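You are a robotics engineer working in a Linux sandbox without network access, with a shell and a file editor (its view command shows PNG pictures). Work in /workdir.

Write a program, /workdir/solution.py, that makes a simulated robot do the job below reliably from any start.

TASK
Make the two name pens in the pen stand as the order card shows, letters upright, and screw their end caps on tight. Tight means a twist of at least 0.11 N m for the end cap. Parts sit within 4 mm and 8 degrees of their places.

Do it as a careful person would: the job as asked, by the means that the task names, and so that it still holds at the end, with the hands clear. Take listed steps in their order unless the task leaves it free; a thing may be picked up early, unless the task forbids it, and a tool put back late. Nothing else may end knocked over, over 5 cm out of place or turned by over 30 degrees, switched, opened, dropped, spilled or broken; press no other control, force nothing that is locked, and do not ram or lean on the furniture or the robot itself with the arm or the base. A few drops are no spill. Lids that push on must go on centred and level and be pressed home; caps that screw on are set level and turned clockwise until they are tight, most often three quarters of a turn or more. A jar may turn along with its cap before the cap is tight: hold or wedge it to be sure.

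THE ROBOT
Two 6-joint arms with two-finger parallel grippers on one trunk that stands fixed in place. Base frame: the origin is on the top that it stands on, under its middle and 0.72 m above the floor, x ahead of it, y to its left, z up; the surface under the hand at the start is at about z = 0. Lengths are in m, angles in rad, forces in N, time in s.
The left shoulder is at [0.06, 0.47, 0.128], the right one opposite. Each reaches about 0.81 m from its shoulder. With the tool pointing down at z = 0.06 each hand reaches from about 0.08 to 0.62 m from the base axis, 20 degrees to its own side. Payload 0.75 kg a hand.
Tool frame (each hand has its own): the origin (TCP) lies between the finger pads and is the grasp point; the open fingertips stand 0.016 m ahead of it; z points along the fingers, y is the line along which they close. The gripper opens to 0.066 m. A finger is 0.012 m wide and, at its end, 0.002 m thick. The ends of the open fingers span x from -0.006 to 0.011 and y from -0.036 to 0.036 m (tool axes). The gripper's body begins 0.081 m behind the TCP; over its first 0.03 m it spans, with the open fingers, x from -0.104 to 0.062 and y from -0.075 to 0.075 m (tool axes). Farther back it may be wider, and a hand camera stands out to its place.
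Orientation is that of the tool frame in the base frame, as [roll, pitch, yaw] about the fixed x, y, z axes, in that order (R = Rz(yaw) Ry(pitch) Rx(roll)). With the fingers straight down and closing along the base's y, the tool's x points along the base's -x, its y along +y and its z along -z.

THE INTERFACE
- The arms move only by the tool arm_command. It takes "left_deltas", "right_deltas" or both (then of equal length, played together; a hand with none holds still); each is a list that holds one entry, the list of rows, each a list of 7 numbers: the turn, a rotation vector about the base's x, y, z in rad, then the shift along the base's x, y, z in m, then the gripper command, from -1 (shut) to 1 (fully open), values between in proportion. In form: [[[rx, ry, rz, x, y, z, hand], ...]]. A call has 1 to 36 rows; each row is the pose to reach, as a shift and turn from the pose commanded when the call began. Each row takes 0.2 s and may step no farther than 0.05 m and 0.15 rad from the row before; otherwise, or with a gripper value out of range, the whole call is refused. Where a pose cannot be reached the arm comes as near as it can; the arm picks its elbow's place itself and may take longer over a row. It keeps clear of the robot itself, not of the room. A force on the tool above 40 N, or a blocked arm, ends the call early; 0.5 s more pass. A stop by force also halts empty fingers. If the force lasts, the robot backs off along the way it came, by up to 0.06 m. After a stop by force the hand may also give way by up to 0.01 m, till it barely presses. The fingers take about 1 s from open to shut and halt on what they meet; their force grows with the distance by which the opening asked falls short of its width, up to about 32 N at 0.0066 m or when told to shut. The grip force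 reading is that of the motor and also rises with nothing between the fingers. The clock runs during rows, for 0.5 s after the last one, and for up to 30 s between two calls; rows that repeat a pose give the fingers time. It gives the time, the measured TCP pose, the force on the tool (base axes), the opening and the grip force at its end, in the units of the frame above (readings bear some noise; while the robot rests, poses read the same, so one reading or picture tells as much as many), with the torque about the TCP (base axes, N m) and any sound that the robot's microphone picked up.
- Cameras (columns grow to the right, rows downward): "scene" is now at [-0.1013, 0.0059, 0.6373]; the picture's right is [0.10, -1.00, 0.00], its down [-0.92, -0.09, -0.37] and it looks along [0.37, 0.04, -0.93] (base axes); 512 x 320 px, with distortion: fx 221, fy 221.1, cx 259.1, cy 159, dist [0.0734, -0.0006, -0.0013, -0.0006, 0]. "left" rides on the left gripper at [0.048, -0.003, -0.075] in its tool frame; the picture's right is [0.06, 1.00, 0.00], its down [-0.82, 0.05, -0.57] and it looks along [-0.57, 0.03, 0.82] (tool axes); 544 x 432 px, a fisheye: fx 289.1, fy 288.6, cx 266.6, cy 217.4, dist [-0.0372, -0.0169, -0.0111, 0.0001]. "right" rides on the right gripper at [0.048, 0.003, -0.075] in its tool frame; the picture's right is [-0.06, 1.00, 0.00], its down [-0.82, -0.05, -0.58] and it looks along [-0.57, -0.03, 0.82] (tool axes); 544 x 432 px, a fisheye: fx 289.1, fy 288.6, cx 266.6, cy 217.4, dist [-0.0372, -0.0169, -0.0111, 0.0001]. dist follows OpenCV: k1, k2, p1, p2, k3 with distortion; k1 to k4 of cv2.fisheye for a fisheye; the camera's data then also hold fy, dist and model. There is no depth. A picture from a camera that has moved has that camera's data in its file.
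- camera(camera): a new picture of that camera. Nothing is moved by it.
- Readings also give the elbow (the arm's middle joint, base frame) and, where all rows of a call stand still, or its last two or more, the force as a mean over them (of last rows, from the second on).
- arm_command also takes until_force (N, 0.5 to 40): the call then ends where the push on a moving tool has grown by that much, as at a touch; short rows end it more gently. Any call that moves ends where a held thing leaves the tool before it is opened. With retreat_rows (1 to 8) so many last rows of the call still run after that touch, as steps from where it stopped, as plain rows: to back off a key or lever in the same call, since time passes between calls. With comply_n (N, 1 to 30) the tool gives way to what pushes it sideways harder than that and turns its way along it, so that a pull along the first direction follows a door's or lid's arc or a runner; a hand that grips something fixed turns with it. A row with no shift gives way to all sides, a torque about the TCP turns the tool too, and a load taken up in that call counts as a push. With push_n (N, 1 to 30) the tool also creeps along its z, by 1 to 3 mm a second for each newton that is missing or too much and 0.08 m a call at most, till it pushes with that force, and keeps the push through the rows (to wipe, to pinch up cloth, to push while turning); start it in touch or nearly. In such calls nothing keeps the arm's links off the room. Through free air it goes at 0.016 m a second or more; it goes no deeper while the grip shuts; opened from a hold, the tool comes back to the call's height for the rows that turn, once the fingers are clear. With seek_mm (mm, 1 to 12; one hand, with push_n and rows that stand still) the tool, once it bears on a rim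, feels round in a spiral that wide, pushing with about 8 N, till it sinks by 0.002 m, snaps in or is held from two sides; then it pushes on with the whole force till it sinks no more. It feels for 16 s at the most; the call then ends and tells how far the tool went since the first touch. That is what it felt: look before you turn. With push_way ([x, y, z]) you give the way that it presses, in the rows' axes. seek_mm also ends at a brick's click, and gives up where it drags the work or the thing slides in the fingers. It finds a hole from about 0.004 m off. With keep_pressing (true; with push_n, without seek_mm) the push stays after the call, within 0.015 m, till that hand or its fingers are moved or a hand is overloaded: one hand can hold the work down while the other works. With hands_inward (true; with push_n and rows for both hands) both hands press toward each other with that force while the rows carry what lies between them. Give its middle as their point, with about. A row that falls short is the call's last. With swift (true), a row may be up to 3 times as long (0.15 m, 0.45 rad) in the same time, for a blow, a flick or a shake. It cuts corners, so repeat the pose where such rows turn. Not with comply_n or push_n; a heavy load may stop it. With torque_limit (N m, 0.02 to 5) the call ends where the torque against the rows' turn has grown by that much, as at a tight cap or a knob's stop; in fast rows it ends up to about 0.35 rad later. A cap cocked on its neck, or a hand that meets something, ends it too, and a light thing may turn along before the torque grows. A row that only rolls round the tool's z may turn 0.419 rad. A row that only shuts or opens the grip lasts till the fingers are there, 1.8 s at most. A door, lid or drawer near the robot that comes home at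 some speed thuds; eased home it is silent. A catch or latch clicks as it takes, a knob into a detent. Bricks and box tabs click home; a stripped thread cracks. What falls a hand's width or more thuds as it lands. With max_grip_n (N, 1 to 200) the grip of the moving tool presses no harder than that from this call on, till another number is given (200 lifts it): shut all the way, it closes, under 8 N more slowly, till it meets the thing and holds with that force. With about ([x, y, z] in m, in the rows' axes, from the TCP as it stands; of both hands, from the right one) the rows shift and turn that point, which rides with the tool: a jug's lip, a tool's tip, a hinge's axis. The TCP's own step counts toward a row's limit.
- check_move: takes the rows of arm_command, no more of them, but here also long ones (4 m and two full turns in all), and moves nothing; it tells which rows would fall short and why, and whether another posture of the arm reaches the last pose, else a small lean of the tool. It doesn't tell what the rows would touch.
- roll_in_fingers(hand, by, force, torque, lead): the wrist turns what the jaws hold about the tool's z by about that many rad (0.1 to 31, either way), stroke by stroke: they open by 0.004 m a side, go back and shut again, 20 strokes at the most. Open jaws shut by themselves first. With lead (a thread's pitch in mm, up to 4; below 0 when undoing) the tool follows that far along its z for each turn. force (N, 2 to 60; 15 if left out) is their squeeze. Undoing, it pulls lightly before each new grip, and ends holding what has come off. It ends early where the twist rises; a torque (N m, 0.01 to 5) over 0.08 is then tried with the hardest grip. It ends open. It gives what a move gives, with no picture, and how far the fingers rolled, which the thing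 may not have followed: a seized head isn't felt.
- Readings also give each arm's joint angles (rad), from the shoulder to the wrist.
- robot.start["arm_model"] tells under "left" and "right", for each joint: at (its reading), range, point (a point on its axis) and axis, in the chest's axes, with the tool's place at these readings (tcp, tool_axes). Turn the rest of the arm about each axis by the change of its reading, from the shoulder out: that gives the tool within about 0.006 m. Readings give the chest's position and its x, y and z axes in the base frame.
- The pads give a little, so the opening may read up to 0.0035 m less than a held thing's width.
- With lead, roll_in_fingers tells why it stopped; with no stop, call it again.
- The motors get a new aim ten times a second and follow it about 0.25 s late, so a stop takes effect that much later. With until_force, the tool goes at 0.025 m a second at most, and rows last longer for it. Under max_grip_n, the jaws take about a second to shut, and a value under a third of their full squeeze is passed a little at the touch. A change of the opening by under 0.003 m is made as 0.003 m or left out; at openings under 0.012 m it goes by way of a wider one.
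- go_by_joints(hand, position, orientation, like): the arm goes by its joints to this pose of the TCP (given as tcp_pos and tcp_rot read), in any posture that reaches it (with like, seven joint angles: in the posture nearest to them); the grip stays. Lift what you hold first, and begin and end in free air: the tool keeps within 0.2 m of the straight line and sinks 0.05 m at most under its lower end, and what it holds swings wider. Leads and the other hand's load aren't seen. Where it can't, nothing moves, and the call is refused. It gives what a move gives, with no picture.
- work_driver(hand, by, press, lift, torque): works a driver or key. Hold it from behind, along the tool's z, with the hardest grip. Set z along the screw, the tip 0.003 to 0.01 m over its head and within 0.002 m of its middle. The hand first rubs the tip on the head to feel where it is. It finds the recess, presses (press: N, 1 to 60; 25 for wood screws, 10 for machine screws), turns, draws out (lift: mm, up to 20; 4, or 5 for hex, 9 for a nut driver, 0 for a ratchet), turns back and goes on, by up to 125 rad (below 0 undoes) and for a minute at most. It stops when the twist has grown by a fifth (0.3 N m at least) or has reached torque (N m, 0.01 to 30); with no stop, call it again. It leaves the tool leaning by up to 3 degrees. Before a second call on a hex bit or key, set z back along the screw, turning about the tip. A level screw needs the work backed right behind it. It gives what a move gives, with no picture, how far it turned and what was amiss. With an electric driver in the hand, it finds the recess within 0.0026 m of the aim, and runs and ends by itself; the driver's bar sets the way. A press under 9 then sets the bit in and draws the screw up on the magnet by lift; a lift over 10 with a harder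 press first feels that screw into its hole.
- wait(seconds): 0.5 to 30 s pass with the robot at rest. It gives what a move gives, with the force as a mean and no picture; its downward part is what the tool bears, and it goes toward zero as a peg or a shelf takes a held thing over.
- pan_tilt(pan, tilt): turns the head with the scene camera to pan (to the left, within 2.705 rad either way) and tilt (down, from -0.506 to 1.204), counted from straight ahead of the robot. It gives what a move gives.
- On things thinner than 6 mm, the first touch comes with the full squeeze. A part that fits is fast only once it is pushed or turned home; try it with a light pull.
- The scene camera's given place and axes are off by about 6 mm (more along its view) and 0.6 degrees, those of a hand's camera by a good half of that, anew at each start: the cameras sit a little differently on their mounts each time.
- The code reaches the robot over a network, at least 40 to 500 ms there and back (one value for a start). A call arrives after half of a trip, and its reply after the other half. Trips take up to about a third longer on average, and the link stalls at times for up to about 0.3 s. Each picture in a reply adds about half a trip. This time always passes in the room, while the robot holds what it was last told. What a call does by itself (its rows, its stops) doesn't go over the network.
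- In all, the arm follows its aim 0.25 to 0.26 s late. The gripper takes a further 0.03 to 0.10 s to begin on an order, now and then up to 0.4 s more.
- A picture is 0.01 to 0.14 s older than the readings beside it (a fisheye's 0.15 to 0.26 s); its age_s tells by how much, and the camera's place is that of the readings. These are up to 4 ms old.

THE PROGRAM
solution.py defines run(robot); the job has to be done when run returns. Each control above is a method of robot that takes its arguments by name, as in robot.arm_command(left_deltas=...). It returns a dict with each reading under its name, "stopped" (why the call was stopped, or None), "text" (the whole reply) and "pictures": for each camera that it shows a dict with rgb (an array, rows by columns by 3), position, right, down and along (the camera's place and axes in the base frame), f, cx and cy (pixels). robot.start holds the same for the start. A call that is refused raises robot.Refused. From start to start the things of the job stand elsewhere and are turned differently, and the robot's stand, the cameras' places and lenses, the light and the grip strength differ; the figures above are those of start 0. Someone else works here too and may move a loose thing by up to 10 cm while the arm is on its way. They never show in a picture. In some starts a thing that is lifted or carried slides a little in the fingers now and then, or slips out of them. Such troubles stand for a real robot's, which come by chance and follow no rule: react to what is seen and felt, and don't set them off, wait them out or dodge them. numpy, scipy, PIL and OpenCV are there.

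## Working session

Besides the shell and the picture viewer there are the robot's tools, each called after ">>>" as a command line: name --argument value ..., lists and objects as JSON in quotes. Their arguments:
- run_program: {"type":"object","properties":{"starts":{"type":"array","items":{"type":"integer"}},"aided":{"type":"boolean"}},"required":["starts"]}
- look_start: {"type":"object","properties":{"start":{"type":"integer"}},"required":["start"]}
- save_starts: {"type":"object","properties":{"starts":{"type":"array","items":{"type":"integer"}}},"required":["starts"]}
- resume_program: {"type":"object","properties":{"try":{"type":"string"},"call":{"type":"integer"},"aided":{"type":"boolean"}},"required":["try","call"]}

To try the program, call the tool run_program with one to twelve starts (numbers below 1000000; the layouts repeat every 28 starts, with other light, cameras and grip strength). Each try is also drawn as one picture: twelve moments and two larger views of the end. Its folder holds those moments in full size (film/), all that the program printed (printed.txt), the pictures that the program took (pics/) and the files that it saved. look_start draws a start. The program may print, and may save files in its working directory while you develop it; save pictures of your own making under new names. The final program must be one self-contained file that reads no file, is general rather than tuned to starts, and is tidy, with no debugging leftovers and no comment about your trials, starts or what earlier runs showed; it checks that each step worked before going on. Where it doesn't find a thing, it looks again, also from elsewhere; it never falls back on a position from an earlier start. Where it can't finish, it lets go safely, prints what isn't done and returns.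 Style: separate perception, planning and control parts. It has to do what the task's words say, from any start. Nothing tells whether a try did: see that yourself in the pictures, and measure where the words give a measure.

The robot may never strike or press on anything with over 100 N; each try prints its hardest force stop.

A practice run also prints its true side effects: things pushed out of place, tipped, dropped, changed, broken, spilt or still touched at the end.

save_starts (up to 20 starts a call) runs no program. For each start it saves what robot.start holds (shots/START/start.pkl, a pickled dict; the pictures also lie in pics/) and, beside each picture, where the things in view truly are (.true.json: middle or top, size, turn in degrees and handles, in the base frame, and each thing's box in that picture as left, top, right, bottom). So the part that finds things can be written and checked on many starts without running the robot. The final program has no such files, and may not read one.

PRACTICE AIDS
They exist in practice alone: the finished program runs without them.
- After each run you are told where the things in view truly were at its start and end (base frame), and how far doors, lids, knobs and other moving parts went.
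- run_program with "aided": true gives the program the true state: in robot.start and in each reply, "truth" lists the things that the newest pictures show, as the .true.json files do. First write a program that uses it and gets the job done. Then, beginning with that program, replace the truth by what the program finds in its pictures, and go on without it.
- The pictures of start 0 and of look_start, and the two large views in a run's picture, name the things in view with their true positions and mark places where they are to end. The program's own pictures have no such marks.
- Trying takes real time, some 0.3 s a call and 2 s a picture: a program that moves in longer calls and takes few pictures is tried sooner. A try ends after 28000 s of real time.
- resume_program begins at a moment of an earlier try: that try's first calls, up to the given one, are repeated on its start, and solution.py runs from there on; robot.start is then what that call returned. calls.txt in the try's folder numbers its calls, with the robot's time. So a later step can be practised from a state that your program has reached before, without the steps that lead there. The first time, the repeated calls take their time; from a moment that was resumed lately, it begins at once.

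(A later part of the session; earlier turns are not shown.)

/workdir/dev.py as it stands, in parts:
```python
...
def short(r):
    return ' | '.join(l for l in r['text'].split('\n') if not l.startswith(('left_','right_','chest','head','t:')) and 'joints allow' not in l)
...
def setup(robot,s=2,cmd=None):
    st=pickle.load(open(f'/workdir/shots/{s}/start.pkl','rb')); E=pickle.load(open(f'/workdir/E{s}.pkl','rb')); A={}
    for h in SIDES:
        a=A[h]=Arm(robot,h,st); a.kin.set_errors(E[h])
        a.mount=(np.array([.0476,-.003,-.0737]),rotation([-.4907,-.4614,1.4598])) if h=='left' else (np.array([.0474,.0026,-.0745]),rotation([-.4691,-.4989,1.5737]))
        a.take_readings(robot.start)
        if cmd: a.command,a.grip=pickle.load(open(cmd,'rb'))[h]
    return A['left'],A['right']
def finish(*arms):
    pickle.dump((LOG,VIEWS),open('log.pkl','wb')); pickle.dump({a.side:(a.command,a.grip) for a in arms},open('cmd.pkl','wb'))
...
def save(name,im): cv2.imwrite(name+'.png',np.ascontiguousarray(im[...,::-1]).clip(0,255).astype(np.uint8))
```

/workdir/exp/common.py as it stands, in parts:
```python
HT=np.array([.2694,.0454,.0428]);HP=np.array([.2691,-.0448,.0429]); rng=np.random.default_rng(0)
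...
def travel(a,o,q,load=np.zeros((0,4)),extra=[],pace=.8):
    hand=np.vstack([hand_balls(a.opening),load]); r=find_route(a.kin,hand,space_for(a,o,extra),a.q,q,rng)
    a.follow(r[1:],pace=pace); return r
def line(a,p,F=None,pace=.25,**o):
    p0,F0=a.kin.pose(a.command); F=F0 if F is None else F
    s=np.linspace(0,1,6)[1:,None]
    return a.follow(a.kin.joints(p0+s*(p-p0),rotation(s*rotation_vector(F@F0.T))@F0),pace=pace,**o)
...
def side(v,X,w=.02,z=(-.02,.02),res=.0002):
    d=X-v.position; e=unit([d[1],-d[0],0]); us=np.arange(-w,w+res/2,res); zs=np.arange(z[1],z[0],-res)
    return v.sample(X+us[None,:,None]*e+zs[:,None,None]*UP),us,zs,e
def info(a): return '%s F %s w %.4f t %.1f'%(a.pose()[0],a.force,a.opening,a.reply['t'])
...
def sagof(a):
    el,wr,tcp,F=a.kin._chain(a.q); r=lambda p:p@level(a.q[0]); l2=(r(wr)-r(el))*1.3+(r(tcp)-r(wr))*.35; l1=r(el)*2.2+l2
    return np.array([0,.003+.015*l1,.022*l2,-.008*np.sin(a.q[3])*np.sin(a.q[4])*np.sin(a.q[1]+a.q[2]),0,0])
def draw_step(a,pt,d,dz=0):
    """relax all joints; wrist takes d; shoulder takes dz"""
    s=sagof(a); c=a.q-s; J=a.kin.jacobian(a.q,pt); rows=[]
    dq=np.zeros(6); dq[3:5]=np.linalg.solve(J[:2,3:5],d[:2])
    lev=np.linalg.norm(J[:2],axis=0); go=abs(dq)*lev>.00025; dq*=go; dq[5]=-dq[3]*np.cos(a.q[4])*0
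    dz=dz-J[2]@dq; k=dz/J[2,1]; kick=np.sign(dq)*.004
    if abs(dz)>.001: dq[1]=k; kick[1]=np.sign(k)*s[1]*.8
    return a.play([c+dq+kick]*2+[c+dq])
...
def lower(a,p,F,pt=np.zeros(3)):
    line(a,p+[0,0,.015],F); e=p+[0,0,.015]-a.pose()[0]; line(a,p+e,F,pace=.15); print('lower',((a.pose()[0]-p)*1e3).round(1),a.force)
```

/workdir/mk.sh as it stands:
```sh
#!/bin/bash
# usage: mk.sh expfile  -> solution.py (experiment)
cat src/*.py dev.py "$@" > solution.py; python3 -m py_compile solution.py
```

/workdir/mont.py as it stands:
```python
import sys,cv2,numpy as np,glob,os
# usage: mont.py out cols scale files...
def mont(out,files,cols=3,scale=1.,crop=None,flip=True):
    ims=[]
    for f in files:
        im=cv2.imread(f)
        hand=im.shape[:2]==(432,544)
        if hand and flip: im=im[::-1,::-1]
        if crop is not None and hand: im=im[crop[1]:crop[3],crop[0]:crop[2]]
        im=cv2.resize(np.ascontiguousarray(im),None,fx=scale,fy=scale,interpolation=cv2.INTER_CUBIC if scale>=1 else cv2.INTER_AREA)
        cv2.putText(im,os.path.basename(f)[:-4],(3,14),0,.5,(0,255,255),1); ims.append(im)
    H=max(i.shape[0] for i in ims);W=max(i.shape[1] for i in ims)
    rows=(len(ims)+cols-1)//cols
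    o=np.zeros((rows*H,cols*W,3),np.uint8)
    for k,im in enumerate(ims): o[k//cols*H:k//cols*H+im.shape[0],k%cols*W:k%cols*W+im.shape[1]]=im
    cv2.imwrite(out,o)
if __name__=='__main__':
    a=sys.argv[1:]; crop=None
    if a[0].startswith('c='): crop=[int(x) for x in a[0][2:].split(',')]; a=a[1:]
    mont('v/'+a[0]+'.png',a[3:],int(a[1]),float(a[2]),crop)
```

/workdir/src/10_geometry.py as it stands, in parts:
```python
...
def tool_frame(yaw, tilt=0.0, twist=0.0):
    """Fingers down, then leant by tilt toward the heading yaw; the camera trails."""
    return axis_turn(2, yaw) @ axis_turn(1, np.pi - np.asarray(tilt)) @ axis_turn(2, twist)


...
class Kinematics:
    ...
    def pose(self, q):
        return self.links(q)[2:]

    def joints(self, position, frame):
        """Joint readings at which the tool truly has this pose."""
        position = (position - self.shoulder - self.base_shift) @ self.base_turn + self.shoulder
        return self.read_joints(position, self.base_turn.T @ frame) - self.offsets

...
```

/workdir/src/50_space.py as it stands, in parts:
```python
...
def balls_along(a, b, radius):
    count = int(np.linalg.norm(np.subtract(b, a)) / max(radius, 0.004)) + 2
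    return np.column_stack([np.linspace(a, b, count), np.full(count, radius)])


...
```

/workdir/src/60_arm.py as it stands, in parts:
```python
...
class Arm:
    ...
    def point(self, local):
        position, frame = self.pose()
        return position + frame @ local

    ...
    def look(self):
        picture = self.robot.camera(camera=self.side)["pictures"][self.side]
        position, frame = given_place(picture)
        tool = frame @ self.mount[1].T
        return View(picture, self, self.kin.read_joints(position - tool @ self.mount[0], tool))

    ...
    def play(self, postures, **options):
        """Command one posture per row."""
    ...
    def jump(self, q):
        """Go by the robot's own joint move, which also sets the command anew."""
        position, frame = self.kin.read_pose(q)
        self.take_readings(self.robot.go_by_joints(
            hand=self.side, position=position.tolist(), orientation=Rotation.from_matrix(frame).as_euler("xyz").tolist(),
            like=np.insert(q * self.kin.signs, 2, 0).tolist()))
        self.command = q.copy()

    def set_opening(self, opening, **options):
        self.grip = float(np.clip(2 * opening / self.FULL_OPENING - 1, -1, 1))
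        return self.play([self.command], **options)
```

>>> resume_program --try "028_start2" --call 180 --aided true

```text
start 2: the program ran to its end; ended at 285 s after 41 calls; force stops 0; side effects: bead pen0 is still touched; picture: runs/029_start2/film.png
truly, at the start (base frame, m): teal pen middle [0.302, -0.265, 0.006], turned 180.0 degrees; letter bead middle [0.365, 0.041, 0.008], turned 6.0 degrees; letter bead middle [0.287, 0.193, 0.008], turned -123.0 degrees; letter bead middle [0.274, 0.147, 0.008], turned -139.0 degrees; letter bead middle [0.163, 0.142, 0.008], turned 24.0 degrees; letter bead middle [0.362, 0.081, 0.008], turned 112.0 degrees; letter bead middle [0.38, -0.049, 0.008], turned -133.0 degrees; pink round bead middle [0.123, -0.031, 0.007], turned 83.0 degrees; purple pen middle [0.376, -0.255, 0.006], turned -179.0 degrees; yellow round bead middle [0.435, 0.027, 0.011], turned 15.0 degrees; letter bead middle [0.336, 0.289, 0.008], turned 173.0 degrees; letter bead middle [0.108, 0.288, 0.008], turned -69.0 degrees; letter bead middle [0.405, 0.157, 0.008], turned 41.0 degrees; letter bead middle [0.275, -0.134, 0.008], turned -150.0 degrees; yellow round bead middle [0.448, -0.118, 0.011], turned 35.0 degrees; end cap middle [0.105, -0.269, 0.007], turned 154.0 degrees
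truly, at the end (base frame, m): teal pen middle [0.271, 0.047, 0.099], turned -147.0 degrees; letter bead middle [0.365, 0.041, 0.008], turned 6.0 degrees; letter bead middle [0.287, 0.193, 0.008], turned -123.0 degrees; letter bead middle [0.274, 0.147, 0.008], turned -139.0 degrees; letter bead middle [0.163, 0.142, 0.008], turned 24.0 degrees; letter bead middle [0.362, 0.081, 0.008], turned 112.0 degrees; letter bead middle [0.38, -0.049, 0.008], turned -133.0 degrees; pink round bead middle [0.123, -0.031, 0.007], turned 83.0 degrees; purple pen middle [0.376, -0.255, 0.006], turned -179.0 degrees; yellow round bead middle [0.435, 0.027, 0.011], turned 15.0 degrees; letter bead middle [0.336, 0.289, 0.008], turned 173.0 degrees; letter bead middle [0.108, 0.288, 0.008], turned -69.0 degrees; letter bead middle [0.405, 0.157, 0.008], turned 41.0 degrees; letter bead middle [0.275, -0.134, 0.008], turned -150.0 degrees; yellow round bead middle [0.448, -0.118, 0.011], turned 35.0 degrees; end cap middle [0.105, -0.269, 0.007], turned 154.0 degrees
lower [-0.7  0.6  0.3] [  5.3 -11.    3.2]
grip [0.2707 0.0482 0.2094] F [  4.2 -10.8   2.8] w 0.0122 t 233.5 [-1.8  1.5  0.9]
tw -0.87 defl 0.009 0.03 [-2.4  3.7  1. ] [ 1.  -2.2 -0.8] 0.0122 
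tw 0.32 defl 0.013 0.01 [-2.2  1.6  1.1] [ 3.7 -9.5  5. ] 0.0122 
tw 1.53 defl 0.006 0.04 [-2.3  1.5  0.9] [ 2.7 -8.   1.3] 0.0122 
tw 2.73 defl 0.004 0.05 [-1.8  2.3  0.9] [ 1.3 -3.  -0.3] 0.0122 
grip [0.2706 0.0505 0.2181] F [-0.1  1.1 -0.1] w 0.0000 t 244.5 [-1.7  3.7  9.6]
tw -0.87 defl 0.002 0.0 [-1.4  5.5  9.5] [-3.8  7.2 -3.1] 0.0000 
tw 0.32 defl 0.011 0.02 [1.4 4.2 9.4] [ 3.2 -7.5  9. ] 0.0000 
tw 1.53 defl 0.011 0.01 [1.6 3.3 9.2] [  5.5 -10.1   8.9] 0.0000 
tw 2.74 defl -0.001 0.01 [0.7 2.5 9.5] [ 2.2 -3.6  3.6] 0.0000 
grip [0.2708 0.0495 0.2133] F [ 3.  -7.8  4.6] w 0.0118 t 255.2 [-1.6  2.7  4.8]
tw -0.87 defl 0.007 0.05 [-3.   3.7  5.1] [-4.1  6.4 -2.8] 0.0118 
tw 0.32 defl 0.015 0.01 [-2.8  1.   4.8] [ 3.1 -7.   4.4] 0.0118 
tw 1.52 defl 0.011 0.04 [-2.7  0.5  4.7] [ 2.4 -6.4  3.6] 0.0118 
tw 2.73 defl 0.002 0.03 [-2.3  2.3  4.5] [-2.7  4.4  0.5] 0.0118 
grip [0.271  0.0503 0.2135] F [ 4.2 -8.6  6.5] w 0.0118 t 265.8 [-1.4  3.6  5. ]
tw -0.87 defl 0.004 0.02 [-2.4  3.9  5. ] [-0.7 -0.6 -0.3] 0.0118 
tw 0.33 defl 0.008 0.01 [-2.   1.1  4.8] [ 4.1 -9.3  6.6] 0.0118 
tw 1.53 defl 0.006 0.02 [-2.3  0.8  4.5] [ 3.8 -9.4  6. ] 0.0118 
tw 2.73 defl 0.005 -0.02 [-0.9  2.8  4.7] [-0.4  0.8  0.6] 0.0118 
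watch 3145 2831 [-0.72  0.17  2.25 -2.21  1.44  1.65] d 0.112 az 1.83 [0.243  0.1548 0.2002]
```

```bash
cd /workdir; python3 - <<'EOF'
import pickle,numpy as np
np.set_printoptions(precision=3,suppress=True,linewidth=200)
L,V=pickle.load(open('runs/029_start2/log.pkl','rb'))
for s,q0,c0,P,q1,F,t,o,w in L: print(s,len(P),'cmd',P[-1],'err',((q1-P[-1])*1e3).round(0),'%.1f %.4f'%(t,w))
EOF
python3 mont.py a 1 1.4 runs/029_start2/m.png
```

```text
left 35 cmd [-1.108  0.494  0.788  0.031  1.886 -2.066] err [  7.  32. -58. -26.  55.   4.] 229.9 0.0300
left 3 cmd [-1.109  0.463  0.925  0.032  1.781 -2.065] err [  8.  58. -71. -21.  59.   3.] 231.1 0.0300
left 3 cmd [-1.109  0.439  0.991  0.032  1.738 -2.064] err [  7.  51. -60. -21.  55.   2.] 232.2 0.0300
left 1 cmd [-1.109  0.439  0.991  0.032  1.738 -2.064] err [  6.  44. -51. -20.  49.   3.] 233.5 0.0122
left 4 cmd [-1.109  0.439  0.991  0.032  1.738 -0.864] err [ -2.  47. -55.   1.  63.  -9.] 234.8 0.0122
left 4 cmd [-1.109  0.439  0.991  0.032  1.738  0.336] err [-10.  37. -41.  16.  40. -13.] 236.2 0.0122
left 4 cmd [-1.109  0.439  0.991  0.032  1.738  1.536] err [-10.  17.  -7.  14.   5.  -6.] 237.6 0.0122
left 4 cmd [-1.109  0.439  0.991  0.032  1.738  2.736] err [ 2. 15. -3. -8.  4. -4.] 239.1 0.0122
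left 1 cmd [-1.109  0.439  0.991  0.032  1.738  2.736] err [  5.  15.  -4. -10.   5.  -0.] 240.2 0.0263
left 12 cmd [-1.109  0.439  0.991  0.032  1.738 -2.064] err [  7.  29. -53. -18.  52.  12.] 243.2 0.0263
left 1 cmd [-1.109  0.439  0.991  0.032  1.738 -2.064] err [  7.  27. -52. -16.  52.   7.] 244.5 0.0000
left 4 cmd [-1.109  0.439  0.991  0.032  1.738 -0.864] err [  1.  32. -59.   3.  66.  -2.] 245.8 0.0000
left 4 cmd [-1.109  0.439  0.991  0.032  1.738  0.336] err [ -3.  26. -51.  22.  46. -11.] 247.2 0.0000
left 4 cmd [-1.109  0.439  0.991  0.032  1.738  1.536] err [ -2.   2. -12.  18.   2. -11.] 248.6 0.0000
left 4 cmd [-1.109  0.439  0.991  0.032  1.738  2.736] err [  8.   2. -13. -11.   2.   1.] 249.9 0.0000
left 1 cmd [-1.109  0.439  0.991  0.032  1.738  2.736] err [  9.   1. -10. -12.   6.   4.] 251.2 0.0259
left 12 cmd [-1.109  0.439  0.991  0.032  1.738 -2.064] err [  7.  35. -50. -17.  50.  11.] 254.1 0.0259
left 1 cmd [-1.109  0.439  0.991  0.032  1.738 -2.064] err [  7.  35. -49. -19.  48.   6.] 255.2 0.0118
left 4 cmd [-1.109  0.439  0.991  0.032  1.738 -0.864] err [ -2.  38. -55.  -0.  61.  -7.] 256.6 0.0118
left 4 cmd [-1.109  0.439  0.991  0.032  1.738  0.336] err [-13.  37. -54.  19.  48. -15.] 258.0 0.0118
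left 4 cmd [-1.109  0.439  0.991  0.032  1.738  1.536] err [-12.  18. -22.  16.  14. -11.] 259.4 0.0118
left 4 cmd [-1.109  0.439  0.991  0.032  1.738  2.736] err [  2.  13. -12. -11.  11.  -2.] 260.7 0.0118
left 1 cmd [-1.109  0.439  0.991  0.032  1.738  2.736] err [  2.  12. -12. -11.  11.  -1.] 261.8 0.0259
left 12 cmd [-1.109  0.439  0.991  0.032  1.738 -2.064] err [  7.  32. -45. -16.  48.  17.] 264.7 0.0259
left 1 cmd [-1.109  0.439  0.991  0.032  1.738 -2.064] err [  7.  31. -44. -16.  46.   6.] 265.8 0.0118
left 4 cmd [-1.109  0.439  0.991  0.032  1.738 -0.864] err [ -2.  39. -56.   2.  62.  -4.] 267.2 0.0118
left 4 cmd [-1.109  0.439  0.991  0.032  1.738  0.336] err [-10.  38. -54.  15.  47.  -8.] 268.8 0.0118
left 4 cmd [-1.109  0.439  0.991  0.032  1.738  1.536] err [-10.  16. -18.  14.  10.  -6.] 270.1 0.0118
left 4 cmd [-1.109  0.439  0.991  0.032  1.738  2.736] err [  5.  12. -12. -10.   9.  -5.] 271.5 0.0118
left 1 cmd [-1.109  0.439  0.991  0.032  1.738  2.736] err [  4.  11. -11.  -9.   8.   5.] 272.6 0.0259
left 12 cmd [-1.109  0.439  0.991  0.032  1.738 -2.064] err [  5.  35. -45. -14.  48.  13.] 275.5 0.0259
left 6 cmd [-1.108  0.501  0.729  0.031  1.939 -2.067] err [  7.  36. -70. -18.  62.   6.] 277.3 0.0259
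left 34 cmd [-0.715  0.172  2.248 -2.209  1.438  1.653] err [  7. -20.  -8.  33. -42. -55.] 285.1 0.0259
```

View /workdir/v/a.png

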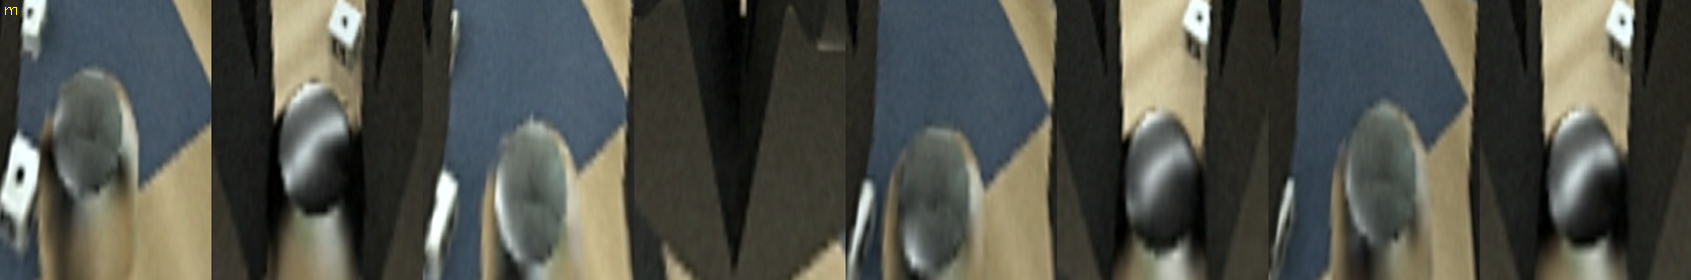

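```bash
cd /workdir; tail -1 runs/029_start2/calls.txt; cat > exp/c6.py <<'EOF'
def twist(a,by,step=.4,**o):
    n=int(np.ceil(abs(by)/step)); return a.play([a.command+np.eye(6)[5]*by*(i+1)/n for i in range(n)],**o)
def run(robot):
    L,R=setup(robot,2,'/workdir/runs/029_start2/cmd.pkl'); C=np.array([.272,.047,.195]); mid=np.array([0,0,.0115])
    pen=[balls_along(HT,C+[0,0,.005],.01)]; ims=[]; L.jump(L.q); qw=L.command.copy()
    def big(): ims.append(side(L.look(),C,.02,(-.02,.02),.00014)[0][:285])
    big()
    F=tool_frame(-1.2,0,-2.2); L.grip=-.1; travel(L,R,L.kin.joints(C+[0,0,.04]-F@mid,F),extra=pen); lower(L,C-F@mid,F)
    def snap(): ims.append(side(L.look(),L.point(mid),.012,(-.02,.02),.00014)[0][:285])
    for s in range(6):
        if s%2==0: snap()
        L.set_opening(0); print('grip',info(L),((L.point(mid)-C)*1e3).round(1)); o=[]
        for k in range(2):
            r=twist(L,2.4); o.append('defl %.3f %.2f %s %.4f %s'%(L.command[5]-L.q[5],r['left_torque'][2],((L.point(mid)-C)*1e3).round(1),L.opening,short(r)[:100]))
        print(*o); L.set_opening(.026); twist(L,-4.8)
    line(L,L.pose()[0]+[0,0,.05]); travel(L,R,qw,extra=pen); big()
    save('m',np.hstack(ims)); finish(L,R)
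EOF
./mk.sh exp/common.py exp/c6.py
```

```text
221 285.1 s arm_command
```

>>> resume_program --try "029_start2" --call 221 --aided true

```text
start 2: the program ran to its end; ended at 380 s after 43 calls; force stops 1, the hardest at 40 N; side effects: bead pen0 is still touched; picture: runs/030_start2/film.png
truly, at the start (base frame, m): teal pen middle [0.302, -0.265, 0.006], turned 180.0 degrees; letter bead middle [0.365, 0.041, 0.008], turned 6.0 degrees; letter bead middle [0.287, 0.193, 0.008], turned -123.0 degrees; letter bead middle [0.274, 0.147, 0.008], turned -139.0 degrees; letter bead middle [0.163, 0.142, 0.008], turned 24.0 degrees; letter bead middle [0.362, 0.081, 0.008], turned 112.0 degrees; letter bead middle [0.38, -0.049, 0.008], turned -133.0 degrees; pink round bead middle [0.123, -0.031, 0.007], turned 83.0 degrees; purple pen middle [0.376, -0.255, 0.006], turned -179.0 degrees; yellow round bead middle [0.435, 0.027, 0.011], turned 15.0 degrees; letter bead middle [0.336, 0.289, 0.008], turned 173.0 degrees; letter bead middle [0.108, 0.288, 0.008], turned -69.0 degrees; letter bead middle [0.405, 0.157, 0.008], turned 41.0 degrees; letter bead middle [0.275, -0.134, 0.008], turned -150.0 degrees; yellow round bead middle [0.448, -0.118, 0.011], turned 35.0 degrees; end cap middle [0.105, -0.269, 0.007], turned 154.0 degrees
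truly, at the end (base frame, m): teal pen middle [0.27, 0.043, 0.099], turned -143.0 degrees; letter bead middle [0.287, 0.193, 0.008], turned -123.0 degrees; letter bead middle [0.274, 0.147, 0.008], turned -139.0 degrees; letter bead middle [0.163, 0.142, 0.008], turned 24.0 degrees; letter bead middle [0.362, 0.081, 0.008], turned 112.0 degrees; letter bead middle [0.38, -0.049, 0.008], turned -133.0 degrees; pink round bead middle [0.123, -0.031, 0.007], turned 83.0 degrees; purple pen middle [0.376, -0.255, 0.006], turned -179.0 degrees; yellow round bead middle [0.435, 0.027, 0.011], turned 15.0 degrees; letter bead middle [0.336, 0.289, 0.008], turned 173.0 degrees; letter bead middle [0.108, 0.288, 0.008], turned -69.0 degrees; letter bead middle [0.405, 0.157, 0.008], turned 41.0 degrees; letter bead middle [0.275, -0.134, 0.008], turned -150.0 degrees; yellow round bead middle [0.448, -0.118, 0.011], turned 35.0 degrees; end cap middle [0.105, -0.269, 0.007], turned 154.0 degrees; end cap middle [0.269, 0.041, 0.196], turned 163.0 degrees
lower [ 0.8 -0.2 -1.8] [  5.1 -11.2   3.1]
grip [0.2713 0.0461 0.2049] F [  4.7 -10.2   3.1] w 0.0126 t 296.7 [-0.9 -0.6 -1.6]
STOP stopped in row 4 (left hand): the held thing left the tool; the commanded pose is now the measured one
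defl 0.000 -0.02 [-7.7 -2.3  0.8] 0.0000 stopped in row 4 (left hand): the held thing left the tool; the commanded pose is now the measured o defl 0.016 0.09 [-10.3   1.2   4. ] 0.0000 
grip [0.2676 0.0478 0.2087] F [-3.6  7.5  0.3] w 0.0129 t 310.2 [-4.6  1.6  2.2]
STOP stopped in row 5 (left hand): the held thing left the tool; the commanded pose is now the measured one
defl 0.000 -0.02 [-10.7  -5.5  -2.3] 0.0000 stopped in row 5 (left hand): the held thing left the tool; the commanded pose is now the measured o defl 0.008 0.03 [-13.5  -4.   -0.5] 0.0000 
grip [0.2659 0.0433 0.2047] F [ 0.3  2.3 -0.8] w 0.0092 t 319.1 [-6.1 -2.8 -1.7]
STOP stopped in row 3 (left hand): the held thing left the tool; the commanded pose is now the measured one
defl 0.000 -0.01 [-11.4  -7.3  -1.4] 0.0000 stopped in row 3 (left hand): the held thing left the tool; the commanded pose is now the measured o defl 0.010 0.01 [-12.   -7.    1.3] 0.0000 
grip [0.2654 0.0382 0.1989] F [ 3.3 -7.3 -0.3] w 0.0000 t 326.4 [-6.5 -8.  -7.5]
defl -1.952 0.00 [-11.1  -5.    1.7] 0.0000  defl -1.943 0.03 [-12.7  -8.7  -3. ] 0.0000 
grip [0.2644 0.0388 0.198 ] F [  6.2 -12.5   2.1] w 0.0000 t 335.5 [-7.5 -7.4 -8.4]
defl -1.948 0.05 [-10.9  -5.7   1.1] 0.0000  defl -1.938 0.01 [-12.5  -8.4  -1.4] 0.0000 
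grip [0.2651 0.0393 0.1991] F [ 5.6 -9.1  1.6] w 0.0107 t 344.6 [-6.8 -6.8 -7.3]
STOP stopped in row 4 (left hand): the held thing left the tool; the commanded pose is now the measured one
defl 0.000 0.01 [-12.6  -8.8  -7.4] 0.0000 stopped in row 4 (left hand): the held thing left the tool; the commanded pose is now the measured o defl 0.005 0.01 [-15.4  -8.   -4.9] 0.0000 
STOP stops so far: 1, the hardest at 40 N | stopped in row 36 (left hand): the force on the tool passed its limit at 40 N (the readings are from after the stop); the commanded pose is now the measured one
```

```bash
cd /workdir; python3 - <<'EOF'
import pickle,numpy as np
np.set_printoptions(precision=3,suppress=True,linewidth=200)
L,V=pickle.load(open('runs/030_start2/log.pkl','rb'))
for s,q0,c0,P,q1,F,t,o,w in L[:12]+L[-5:]: print(s,len(P),'cmd',P[-1],'err',((q1-P[-1])*1e3).round(0),'%.1f %.4f'%(t,w),F)
print()
L,V=pickle.load(open('runs/027_start2/log.pkl','rb'))
for s,q0,c0,P,q1,F,t,o,w in L[:40:2]: print(s,len(P),'cmd',P[-1],'err',((q1-P[-1])*1e3).round(0),'%.1f %.4f'%(t,w),F)
st=pickle.load(open('shots/2/start.pkl','rb')); print(st['arm_model']['left'])
EOF
python3 mont.py a 1 1.4 runs/030_start2/m.png
```

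```text
left 34 cmd [-1.108  0.491  0.801  0.031  1.877 -2.066] err [ 0. -3. 23. -9. -3.  5.] 293.6 0.0300 [-1.6  4.1 -0.2]
left 3 cmd [-1.109  0.462  0.934  0.032  1.773 -2.065] err [ 2. 29.  5. -1.  0.  5.] 294.7 0.0300 [  4.6 -11.4   3. ]
left 1 cmd [-1.111  0.453  0.947  0.032  1.769 -2.067] err [ 4. 32.  6. -1. -2.  5.] 295.5 0.0300 [  5.1 -11.2   3.1]
left 1 cmd [-1.111  0.453  0.947  0.032  1.769 -2.067] err [-1. 32.  5.  1. -1.  7.] 296.7 0.0126 [  4.7 -10.2   3.1]
left 6 cmd [-1.111  0.453  0.947  0.032  1.769  0.333] err [ -12.   25.    8.   -5.    1. -910.] 298.5 0.0000 [-2.   2.5 -1.4]
left 6 cmd [-1.124  0.478  0.955  0.027  1.769  1.822] err [  6.  24. -48. -18.  66. -16.] 300.3 0.0000 [-7.3 14.4 -2.1]
left 1 cmd [-1.124  0.478  0.955  0.027  1.769  1.822] err [  7.  23. -49. -17. 104. -25.] 305.9 0.0218 [-10.6  20.4   7.9]
left 12 cmd [-1.124  0.478  0.955  0.027  1.769 -2.978] err [ -5.  27. -44.  19.  53.   2.] 308.9 0.0263 [-2.7  9.3 -4.8]
left 1 cmd [-1.124  0.478  0.955  0.027  1.769 -2.978] err [  1.  29. -50.  19.  59.   0.] 310.2 0.0129 [-3.6  7.5  0.3]
left 6 cmd [-1.124  0.478  0.955  0.027  1.769 -0.578] err [ -15.   19.  -20.   15.   15. -797.] 312.1 0.0000 [-0.5  1.8 -1.6]
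left 6 cmd [-1.139  0.497  0.935  0.042  1.785  1.025] err [  4.  24. -45. -17.  55.  -8.] 314.1 0.0000 [-3.3  4.6 -0.4]
left 1 cmd [-1.139  0.497  0.935  0.042  1.785  1.025] err [-13.  22. -45. -20.  68. -15.] 315.3 0.0248 [-5.6  7.7  1.8]
left 6 cmd [-1.148  0.529  0.9    0.047  1.812  0.518] err [  3.  26. -50. -18.  56.  -5.] 347.5 0.0000 [-5.9 10.8 -3.5]
left 1 cmd [-1.148  0.529  0.9    0.047  1.812  0.518] err [-11.  27. -55. -20.  64.  -0.] 348.7 0.0252 [-6.7  9.3 -2.5]
left 12 cmd [-1.148  0.529  0.9    0.047  1.812 -4.282] err [  -3.   16.  -17.   18.   12. 1236.] 351.2 0.0263 [-0.3  5.5 -4.2]
left 192 cmd [-1.142  0.609  0.601  0.048  2.032  2.007] err [   10.   -45.   217.   -15.   -75. -1492.] 374.7 0.0259 [-4.2  7.4 -3.7]
left 24 cmd [-0.708  0.152  2.241 -2.175  1.396  1.599] err [-12. -13.  13. -22. -31. -13.] 380.1 0.0259 [ 4.8 -3.7 -2.6]

left 3 cmd [-1.113  0.485  0.892  0.024  1.819  0.131] err [ 1. 15.  7. -1.  3. -0.] 127.5 0.0122 [-0.9  1.5 -0.1]
left 3 cmd [-1.112  0.508  0.888  0.025  1.827  0.131] err [ 1.  6. -0. -1.  5.  1.] 129.9 0.0122 [-4.9  8.2  1. ]
right 1 cmd [ 1.398  0.481  1.823 -1.659  0.729  2.181] err [ 6.  8.  9.  3.  2. -2.] 133.0 0.0115 [-2.  -5.3  1.9]
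left 3 cmd [-1.112  0.508  0.888  0.025  1.827  0.931] err [-2.  8. -3.  4.  5. -5.] 135.4 0.0122 [ 0.9 -1.7  7.8]
left 3 cmd [-1.112  0.508  0.888  0.025  1.827  1.731] err [-4.  7. -3.  1.  6. -6.] 137.8 0.0122 [ 0.4 -3.8 12.8]
left 3 cmd [-1.112  0.508  0.888  0.025  1.827  2.531] err [-3.  2.  5.  2.  6. -9.] 140.1 0.0122 [-4.3  5.9  2.8]
left 1 cmd [-1.112  0.508  0.888  0.025  1.827  2.931] err [ 1.  4.  7. -1. -4.  1.] 142.3 0.0263 [-0.1  0.8  0.6]
left 1 cmd [-1.112  0.508  0.888  0.025  1.827 -2.2  ] err [-0. 12.  5. -0.  5.  4.] 152.3 0.0133 [-4.9  8.5 -0.3]
left 3 cmd [-1.112  0.508  0.888  0.025  1.827 -1.4  ] err [-2. 12.  4.  1.  4. -9.] 154.6 0.0133 [-3.7  7.4  0.3]
left 3 cmd [-1.112  0.508  0.888  0.025  1.827 -0.6  ] err [ 0. 12.  5. -1.  8. -8.] 157.1 0.0129 [-4.1 10.6  0. ]
left 3 cmd [-1.112  0.508  0.888  0.025  1.827  0.2  ] err [ 2. 14.  2.  1.  7. -8.] 159.4 0.0129 [-1.4  2.9  2.5]
left 3 cmd [-1.112  0.508  0.888  0.025  1.827  1.   ] err [ 3. 13.  5.  4.  3. -8.] 161.7 0.0129 [ 1.6 -2.   4.8]
left 3 cmd [-1.112  0.508  0.888  0.025  1.827  1.8  ] err [ 3. 14.  4.  4.  4. -9.] 164.2 0.0129 [-3.3  9.   0.7]
left 3 cmd [-1.112  0.508  0.888  0.025  1.827  2.6  ] err [ 3. 15.  3.  3.  2. -2.] 166.6 0.0122 [ 0.6 -1.3  3.9]
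left 1 cmd [-1.112  0.508  0.888  0.025  1.827  3.   ] err [ 1. 14.  6.  0. -2.  3.] 168.9 0.0263 [ 2.8 -5.3  3.4]
left 1 cmd [-1.112  0.508  0.888  0.025  1.827 -2.2  ] err [-2. 15.  4. -0.  3.  4.] 179.3 0.0129 [-0.4  0.   1.2]
left 3 cmd [-1.112  0.508  0.888  0.025  1.827 -1.4  ] err [-5. 13.  6. -1.  2. -7.] 181.6 0.0122 [ 1.6 -3.1  5.8]
left 3 cmd [-1.112  0.508  0.888  0.025  1.827 -0.6  ] err [-2. 13.  6. -5. 10. -4.] 184.2 0.0122 [-1.7  2.1  3.2]
left 3 cmd [-1.112  0.508  0.888  0.025  1.827  0.2  ] err [ 0. 12.  7.  0. 10. -8.] 186.5 0.0118 [-4.2  9.2  0.4]
left 3 cmd [-1.112  0.508  0.888  0.025  1.827  1.   ] err [ 4. 13.  7.  4.  6. -7.] 188.8 0.0118 [-0.4  2.2  0.1]
{'at': [0.90967, 0.2988, 0.0, 1.17635, 0.0014, 1.68337, 0.90303], 'range': [[-3.05433, 3.05433], [-1.81514, 1.22173], [0.0, 0.0], [0.03491, 3.10669], [-3.05433, 3.05433], [-1.8326, 2.19911], [-3.05433, 3.05433]], 'point': [[0.06, 0.47, -0.048], [0.06, 0.47, 0.0], [0.06, 0.47, 0.0], [0.1492, 0.3554, 0.2692], [0.2714, 0.1982, 0.2883], [0.3325, 0.1197, 0.2979], [0.3313, 0.121, 0.1931]], 'axis': [[0.0, 0.0, -1.0], [0.7893, 0.614, 0.0], [0.0, 0.0, 0.0], [0.7893, 0.614, 0.0], [-0.6112, 0.7857, -0.0955], [0.7894, 0.6139, -0.0013], [0.0114, -0.0125, 0.9999]], 'slides': [False, False, False, False, False, False, False], 'tcp': [0.3303, 0.1222, 0.0982], 'tool_axes': [[-0.9999, 0.006, 0.0107], [0.0061, 0.9999, 0.0125], [-0.0106, 0.0125, -0.9999]]}
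```

View /workdir/v/a.png

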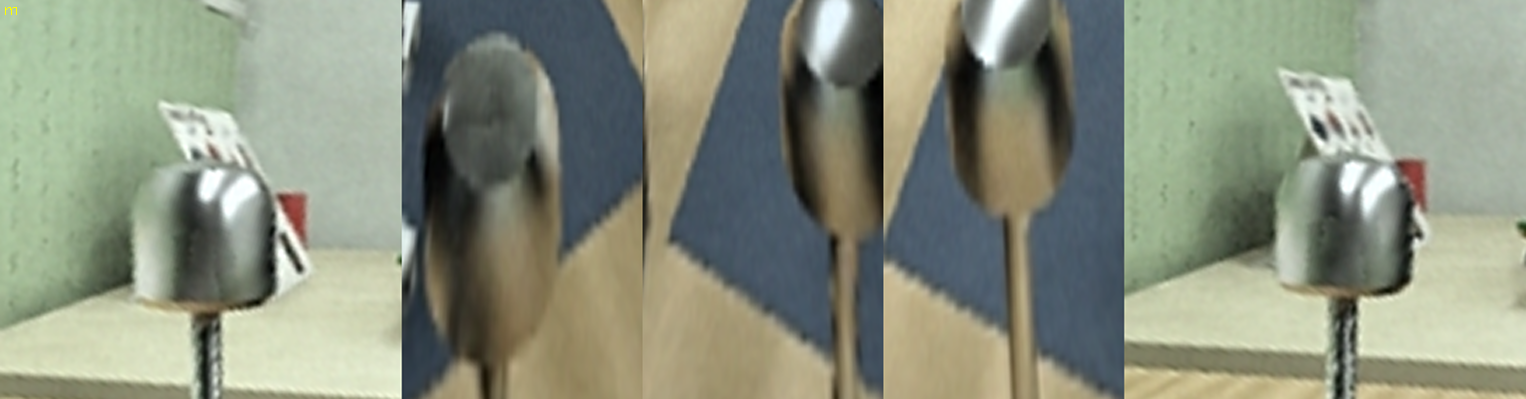

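```bash
cd /workdir; cat > exp/c7.py <<'EOF'
def twist(a,by,step=.4,**o):
    n=int(np.ceil(abs(by)/step)); return a.play([a.command+np.eye(6)[5]*by*(i+1)/n for i in range(n)],**o)
def tr(r):
    c=[t for t in r.get('truth',[]) if 'cap' in t['name'] and t['centre'][2]>.1]; p=[t for t in r.get('truth',[]) if 'teal' in t['name']]
    return 'cap %s pen %s'%([(t['centre'],t['yaw'],t['tilt']) for t in c],[(t['yaw']) for t in p])
def run(robot):
    L,R=setup(robot,2,'/workdir/runs/025_start2/cmd.pkl'); T,mid,ph=pickle.load(open('/workdir/runs/025_start2/b.pkl','rb')); T=np.array([.2675,.049,.192])
    ims=[]; print(tr(robot.camera(camera='scene')))
    goal=T+[0,0,.007+.003]
    for k in range(8):
        e=goal-L.point(mid)
        if np.linalg.norm(e[:2])<.0005 and abs(e[2])<.002: break
        draw_step(L,mid,e,e[2])
    for i in range(2): r=draw_step(L,mid,np.zeros(2),-.007); print('down',((L.point(mid)-T)*1e3).round(1),L.force,tr(r))
    for i in range(4):
        r=twist(L,.7); print(tr(r),((L.point(mid)-T)*1e3).round(1))
    L.play([L.q-sagof(L)]); L.set_opening(.03); line(L,L.pose()[0]+[0,0,.04]); print(tr(robot.camera(camera='scene')))
    twist(L,-4); print(tr(robot.camera(camera='scene')))
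    finish(L,R)
EOF
./mk.sh exp/common.py exp/c7.py
```

```text
(no output)
```

>>> resume_program --try "025_start2" --call 115 --aided true

```text
start 2: the program ran to its end; ended at 141 s after 15 calls; force stops 0; side effects: none; picture: runs/031_start2/film.png
truly, at the start (base frame, m): teal pen middle [0.302, -0.265, 0.006], turned 180.0 degrees; letter bead middle [0.365, 0.041, 0.008], turned 6.0 degrees; letter bead middle [0.287, 0.193, 0.008], turned -123.0 degrees; letter bead middle [0.274, 0.147, 0.008], turned -139.0 degrees; letter bead middle [0.163, 0.142, 0.008], turned 24.0 degrees; letter bead middle [0.362, 0.081, 0.008], turned 112.0 degrees; letter bead middle [0.38, -0.049, 0.008], turned -133.0 degrees; pink round bead middle [0.123, -0.031, 0.007], turned 83.0 degrees; purple pen middle [0.376, -0.255, 0.006], turned -179.0 degrees; yellow round bead middle [0.435, 0.027, 0.011], turned 15.0 degrees; letter bead middle [0.336, 0.289, 0.008], turned 173.0 degrees; letter bead middle [0.108, 0.288, 0.008], turned -69.0 degrees; letter bead middle [0.405, 0.157, 0.008], turned 41.0 degrees; letter bead middle [0.275, -0.134, 0.008], turned -150.0 degrees; yellow round bead middle [0.448, -0.118, 0.011], turned 35.0 degrees; end cap middle [0.105, -0.269, 0.007], turned 154.0 degrees
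truly, at the end (base frame, m): teal pen middle [0.271, 0.043, 0.099], turned -177.0 degrees; letter bead middle [0.365, 0.041, 0.008], turned 6.0 degrees; letter bead middle [0.287, 0.193, 0.008], turned -123.0 degrees; letter bead middle [0.274, 0.147, 0.008], turned -139.0 degrees; letter bead middle [0.163, 0.142, 0.008], turned 24.0 degrees; letter bead middle [0.362, 0.081, 0.008], turned 112.0 degrees; letter bead middle [0.38, -0.049, 0.008], turned -133.0 degrees; pink round bead middle [0.123, -0.031, 0.007], turned 83.0 degrees; purple pen middle [0.376, -0.255, 0.006], turned -179.0 degrees; yellow round bead middle [0.435, 0.027, 0.011], turned 15.0 degrees; letter bead middle [0.336, 0.289, 0.008], turned 173.0 degrees; letter bead middle [0.108, 0.288, 0.008], turned -69.0 degrees; letter bead middle [0.405, 0.157, 0.008], turned 41.0 degrees; letter bead middle [0.275, -0.134, 0.008], turned -150.0 degrees; yellow round bead middle [0.448, -0.118, 0.011], turned 35.0 degrees; end cap middle [0.105, -0.269, 0.007], turned 154.0 degrees
cap [] pen [-172.0]
down [ 0.8 -0.4  7.4] [-2.9  5.5  0.6] cap [] pen [-172.0]
down [ 1.7 -1.4  7.2] [ 0.2 -1.7 10.2] cap [] pen [-172.0]
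cap [] pen [-174.0] [ 3.  -1.2  7.1]
cap [] pen [-173.0] [ 2.  -3.2  7.1]
cap [] pen [-173.0] [ 1.8 -4.8  7. ]
cap [] pen [-176.0] [ 1.3 -5.9  6.6]
cap [] pen [-177.0]
cap [] pen [-177.0]
```

```bash
cd /workdir; tail -1 runs/031_start2/calls.txt; cat > exp/c8.py <<'EOF'
def twist(a,by,step=.4,**o):
    n=int(np.ceil(abs(by)/step)); return a.play([a.command+np.eye(6)[5]*by*(i+1)/n for i in range(n)],**o)
def capt(r): return [t for t in r.get('truth',[]) if 'cap' in t['name'] and t['centre'][2]>.1][0]
def tr(a):
    r=a.reply; c=capt(r); p=[t for t in r.get('truth',[]) if 'teal' in t['name']][0]; P,F=a.pose()
    return 'tw %.2f d %.3f T %.2f w %.1f cap %s in hand %s yaw %d tilt %d pen %d'%(a.q[5],a.command[5]-a.q[5],r[a.side+'_torque'][2],a.opening*1e3,(np.array(c['centre'])*1e3).astype(int),(F.T@(c['centre']-P)*1e3).round(1),c['yaw'],c['tilt'],p['yaw'])
def run(robot):
    L,R=setup(robot,2,'/workdir/runs/031_start2/cmd.pkl'); T,mid,ph=pickle.load(open('/workdir/runs/025_start2/b.pkl','rb'))
    F=tool_frame(-1.2,0,-2.2); line(L,L.pose()[0]+[0,.13,0],F,pace=.8); C=np.array(capt(robot.camera(camera='scene'))['centre']); print(C)
    mid=np.array([.001,0,.0115]); line(L,C+[0,0,.04]-F@mid,pace=.8); lower(L,C-F@mid,F); print(tr(L))
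    for s in range(3):
        L.set_opening(0); print('grip',tr(L))
        for k in range(4):
            r=twist(L,1.2); print(tr(L))
            if r['stopped']: return finish(L,R)
        L.set_opening(.026); twist(L,-4.8)
    finish(L,R)
EOF
./mk.sh exp/common.py exp/c8.py
```

```text
130 140.8 s camera
```

>>> resume_program --try "031_start2" --call 130 --aided true

```text
start 2: the program crashed; ended at 144 s after 2 calls; force stops 0; side effects: none; picture: runs/032_start2/film.png
truly, at the start (base frame, m): teal pen middle [0.302, -0.265, 0.006], turned 180.0 degrees; letter bead middle [0.365, 0.041, 0.008], turned 6.0 degrees; letter bead middle [0.287, 0.193, 0.008], turned -123.0 degrees; letter bead middle [0.274, 0.147, 0.008], turned -139.0 degrees; letter bead middle [0.163, 0.142, 0.008], turned 24.0 degrees; letter bead middle [0.362, 0.081, 0.008], turned 112.0 degrees; letter bead middle [0.38, -0.049, 0.008], turned -133.0 degrees; pink round bead middle [0.123, -0.031, 0.007], turned 83.0 degrees; purple pen middle [0.376, -0.255, 0.006], turned -179.0 degrees; yellow round bead middle [0.435, 0.027, 0.011], turned 15.0 degrees; letter bead middle [0.336, 0.289, 0.008], turned 173.0 degrees; letter bead middle [0.108, 0.288, 0.008], turned -69.0 degrees; letter bead middle [0.405, 0.157, 0.008], turned 41.0 degrees; letter bead middle [0.275, -0.134, 0.008], turned -150.0 degrees; yellow round bead middle [0.448, -0.118, 0.011], turned 35.0 degrees; end cap middle [0.105, -0.269, 0.007], turned 154.0 degrees
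truly, at the end (base frame, m): teal pen middle [0.271, 0.043, 0.099], turned -177.0 degrees; letter bead middle [0.365, 0.041, 0.008], turned 6.0 degrees; letter bead middle [0.287, 0.193, 0.008], turned -123.0 degrees; letter bead middle [0.274, 0.147, 0.008], turned -139.0 degrees; letter bead middle [0.163, 0.142, 0.008], turned 24.0 degrees; letter bead middle [0.362, 0.081, 0.008], turned 112.0 degrees; letter bead middle [0.38, -0.049, 0.008], turned -133.0 degrees; pink round bead middle [0.123, -0.031, 0.007], turned 83.0 degrees; purple pen middle [0.376, -0.255, 0.006], turned -179.0 degrees; yellow round bead middle [0.435, 0.027, 0.011], turned 15.0 degrees; letter bead middle [0.336, 0.289, 0.008], turned 173.0 degrees; letter bead middle [0.108, 0.288, 0.008], turned -69.0 degrees; letter bead middle [0.405, 0.157, 0.008], turned 41.0 degrees; letter bead middle [0.275, -0.134, 0.008], turned -150.0 degrees; yellow round bead middle [0.448, -0.118, 0.011], turned 35.0 degrees; end cap middle [0.105, -0.269, 0.007], turned 154.0 degrees
Traceback (most recent call last):
  File "solution.py", line 654, in run
    F=tool_frame(-1.2,0,-2.2); line(L,L.pose()[0]+[0,.13,0],F,pace=.8); C=np.array(capt(robot.camera(camera='scene'))['centre']); print(C)
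                                                                                   ~~~~^^^^^^^^^^^^^^^^^^^^^^^^^^^^^^
  File "solution.py", line 648, in capt
    def capt(r): return [t for t in r.get('truth',[]) if 'cap' in t['name'] and t['centre'][2]>.1][0]
                        ~~~~~~~~~~~~~~~~~~~~~~~~~~~~~~~~~~~~~~~~~~~~~~~~~~~~~~~~~~~~~~~~~~~~~~~~~~^^^
IndexError: list index out of range
```

```bash
cd /workdir; ls runs/032_start2/pics; python3 mont.py a 2 1.6 runs/032_start2/pics/*scene.png runs/032_start2/film/11*
```

```text
158_scene.json
158_scene.png
160_scene.json
160_scene.png
```

View /workdir/v/a.png

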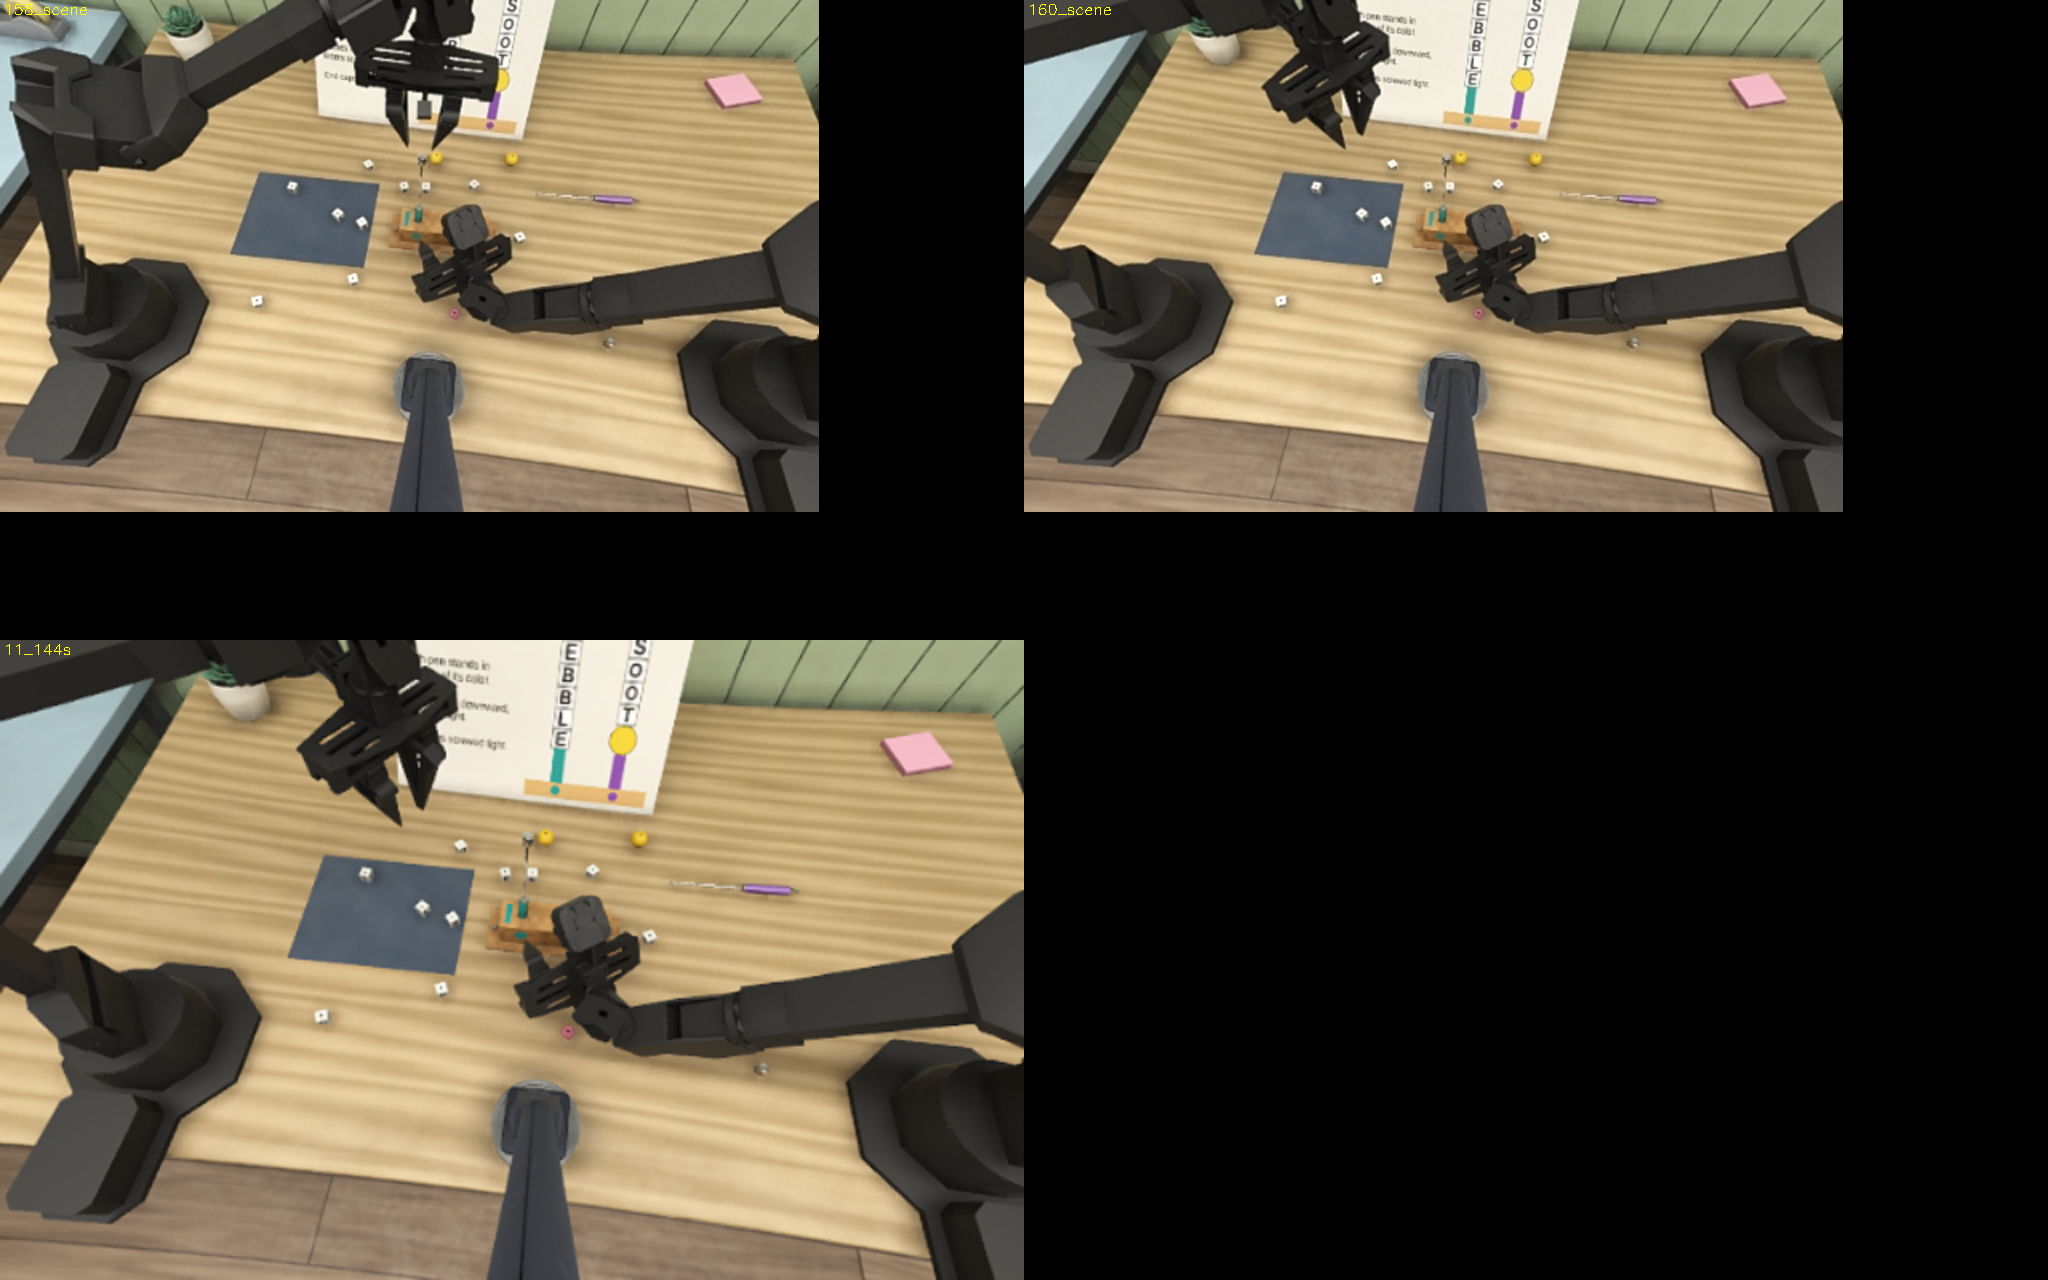

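```bash
cd /workdir; sed -i "s/F=tool_frame(-1.2,0,-2.2); line/robot.pan_tilt(pan=0.,tilt=.45); F=tool_frame(-1.2,0,-2.2); line/" exp/c8.py; ./mk.sh exp/common.py exp/c8.py
```

```text
(no output)
```

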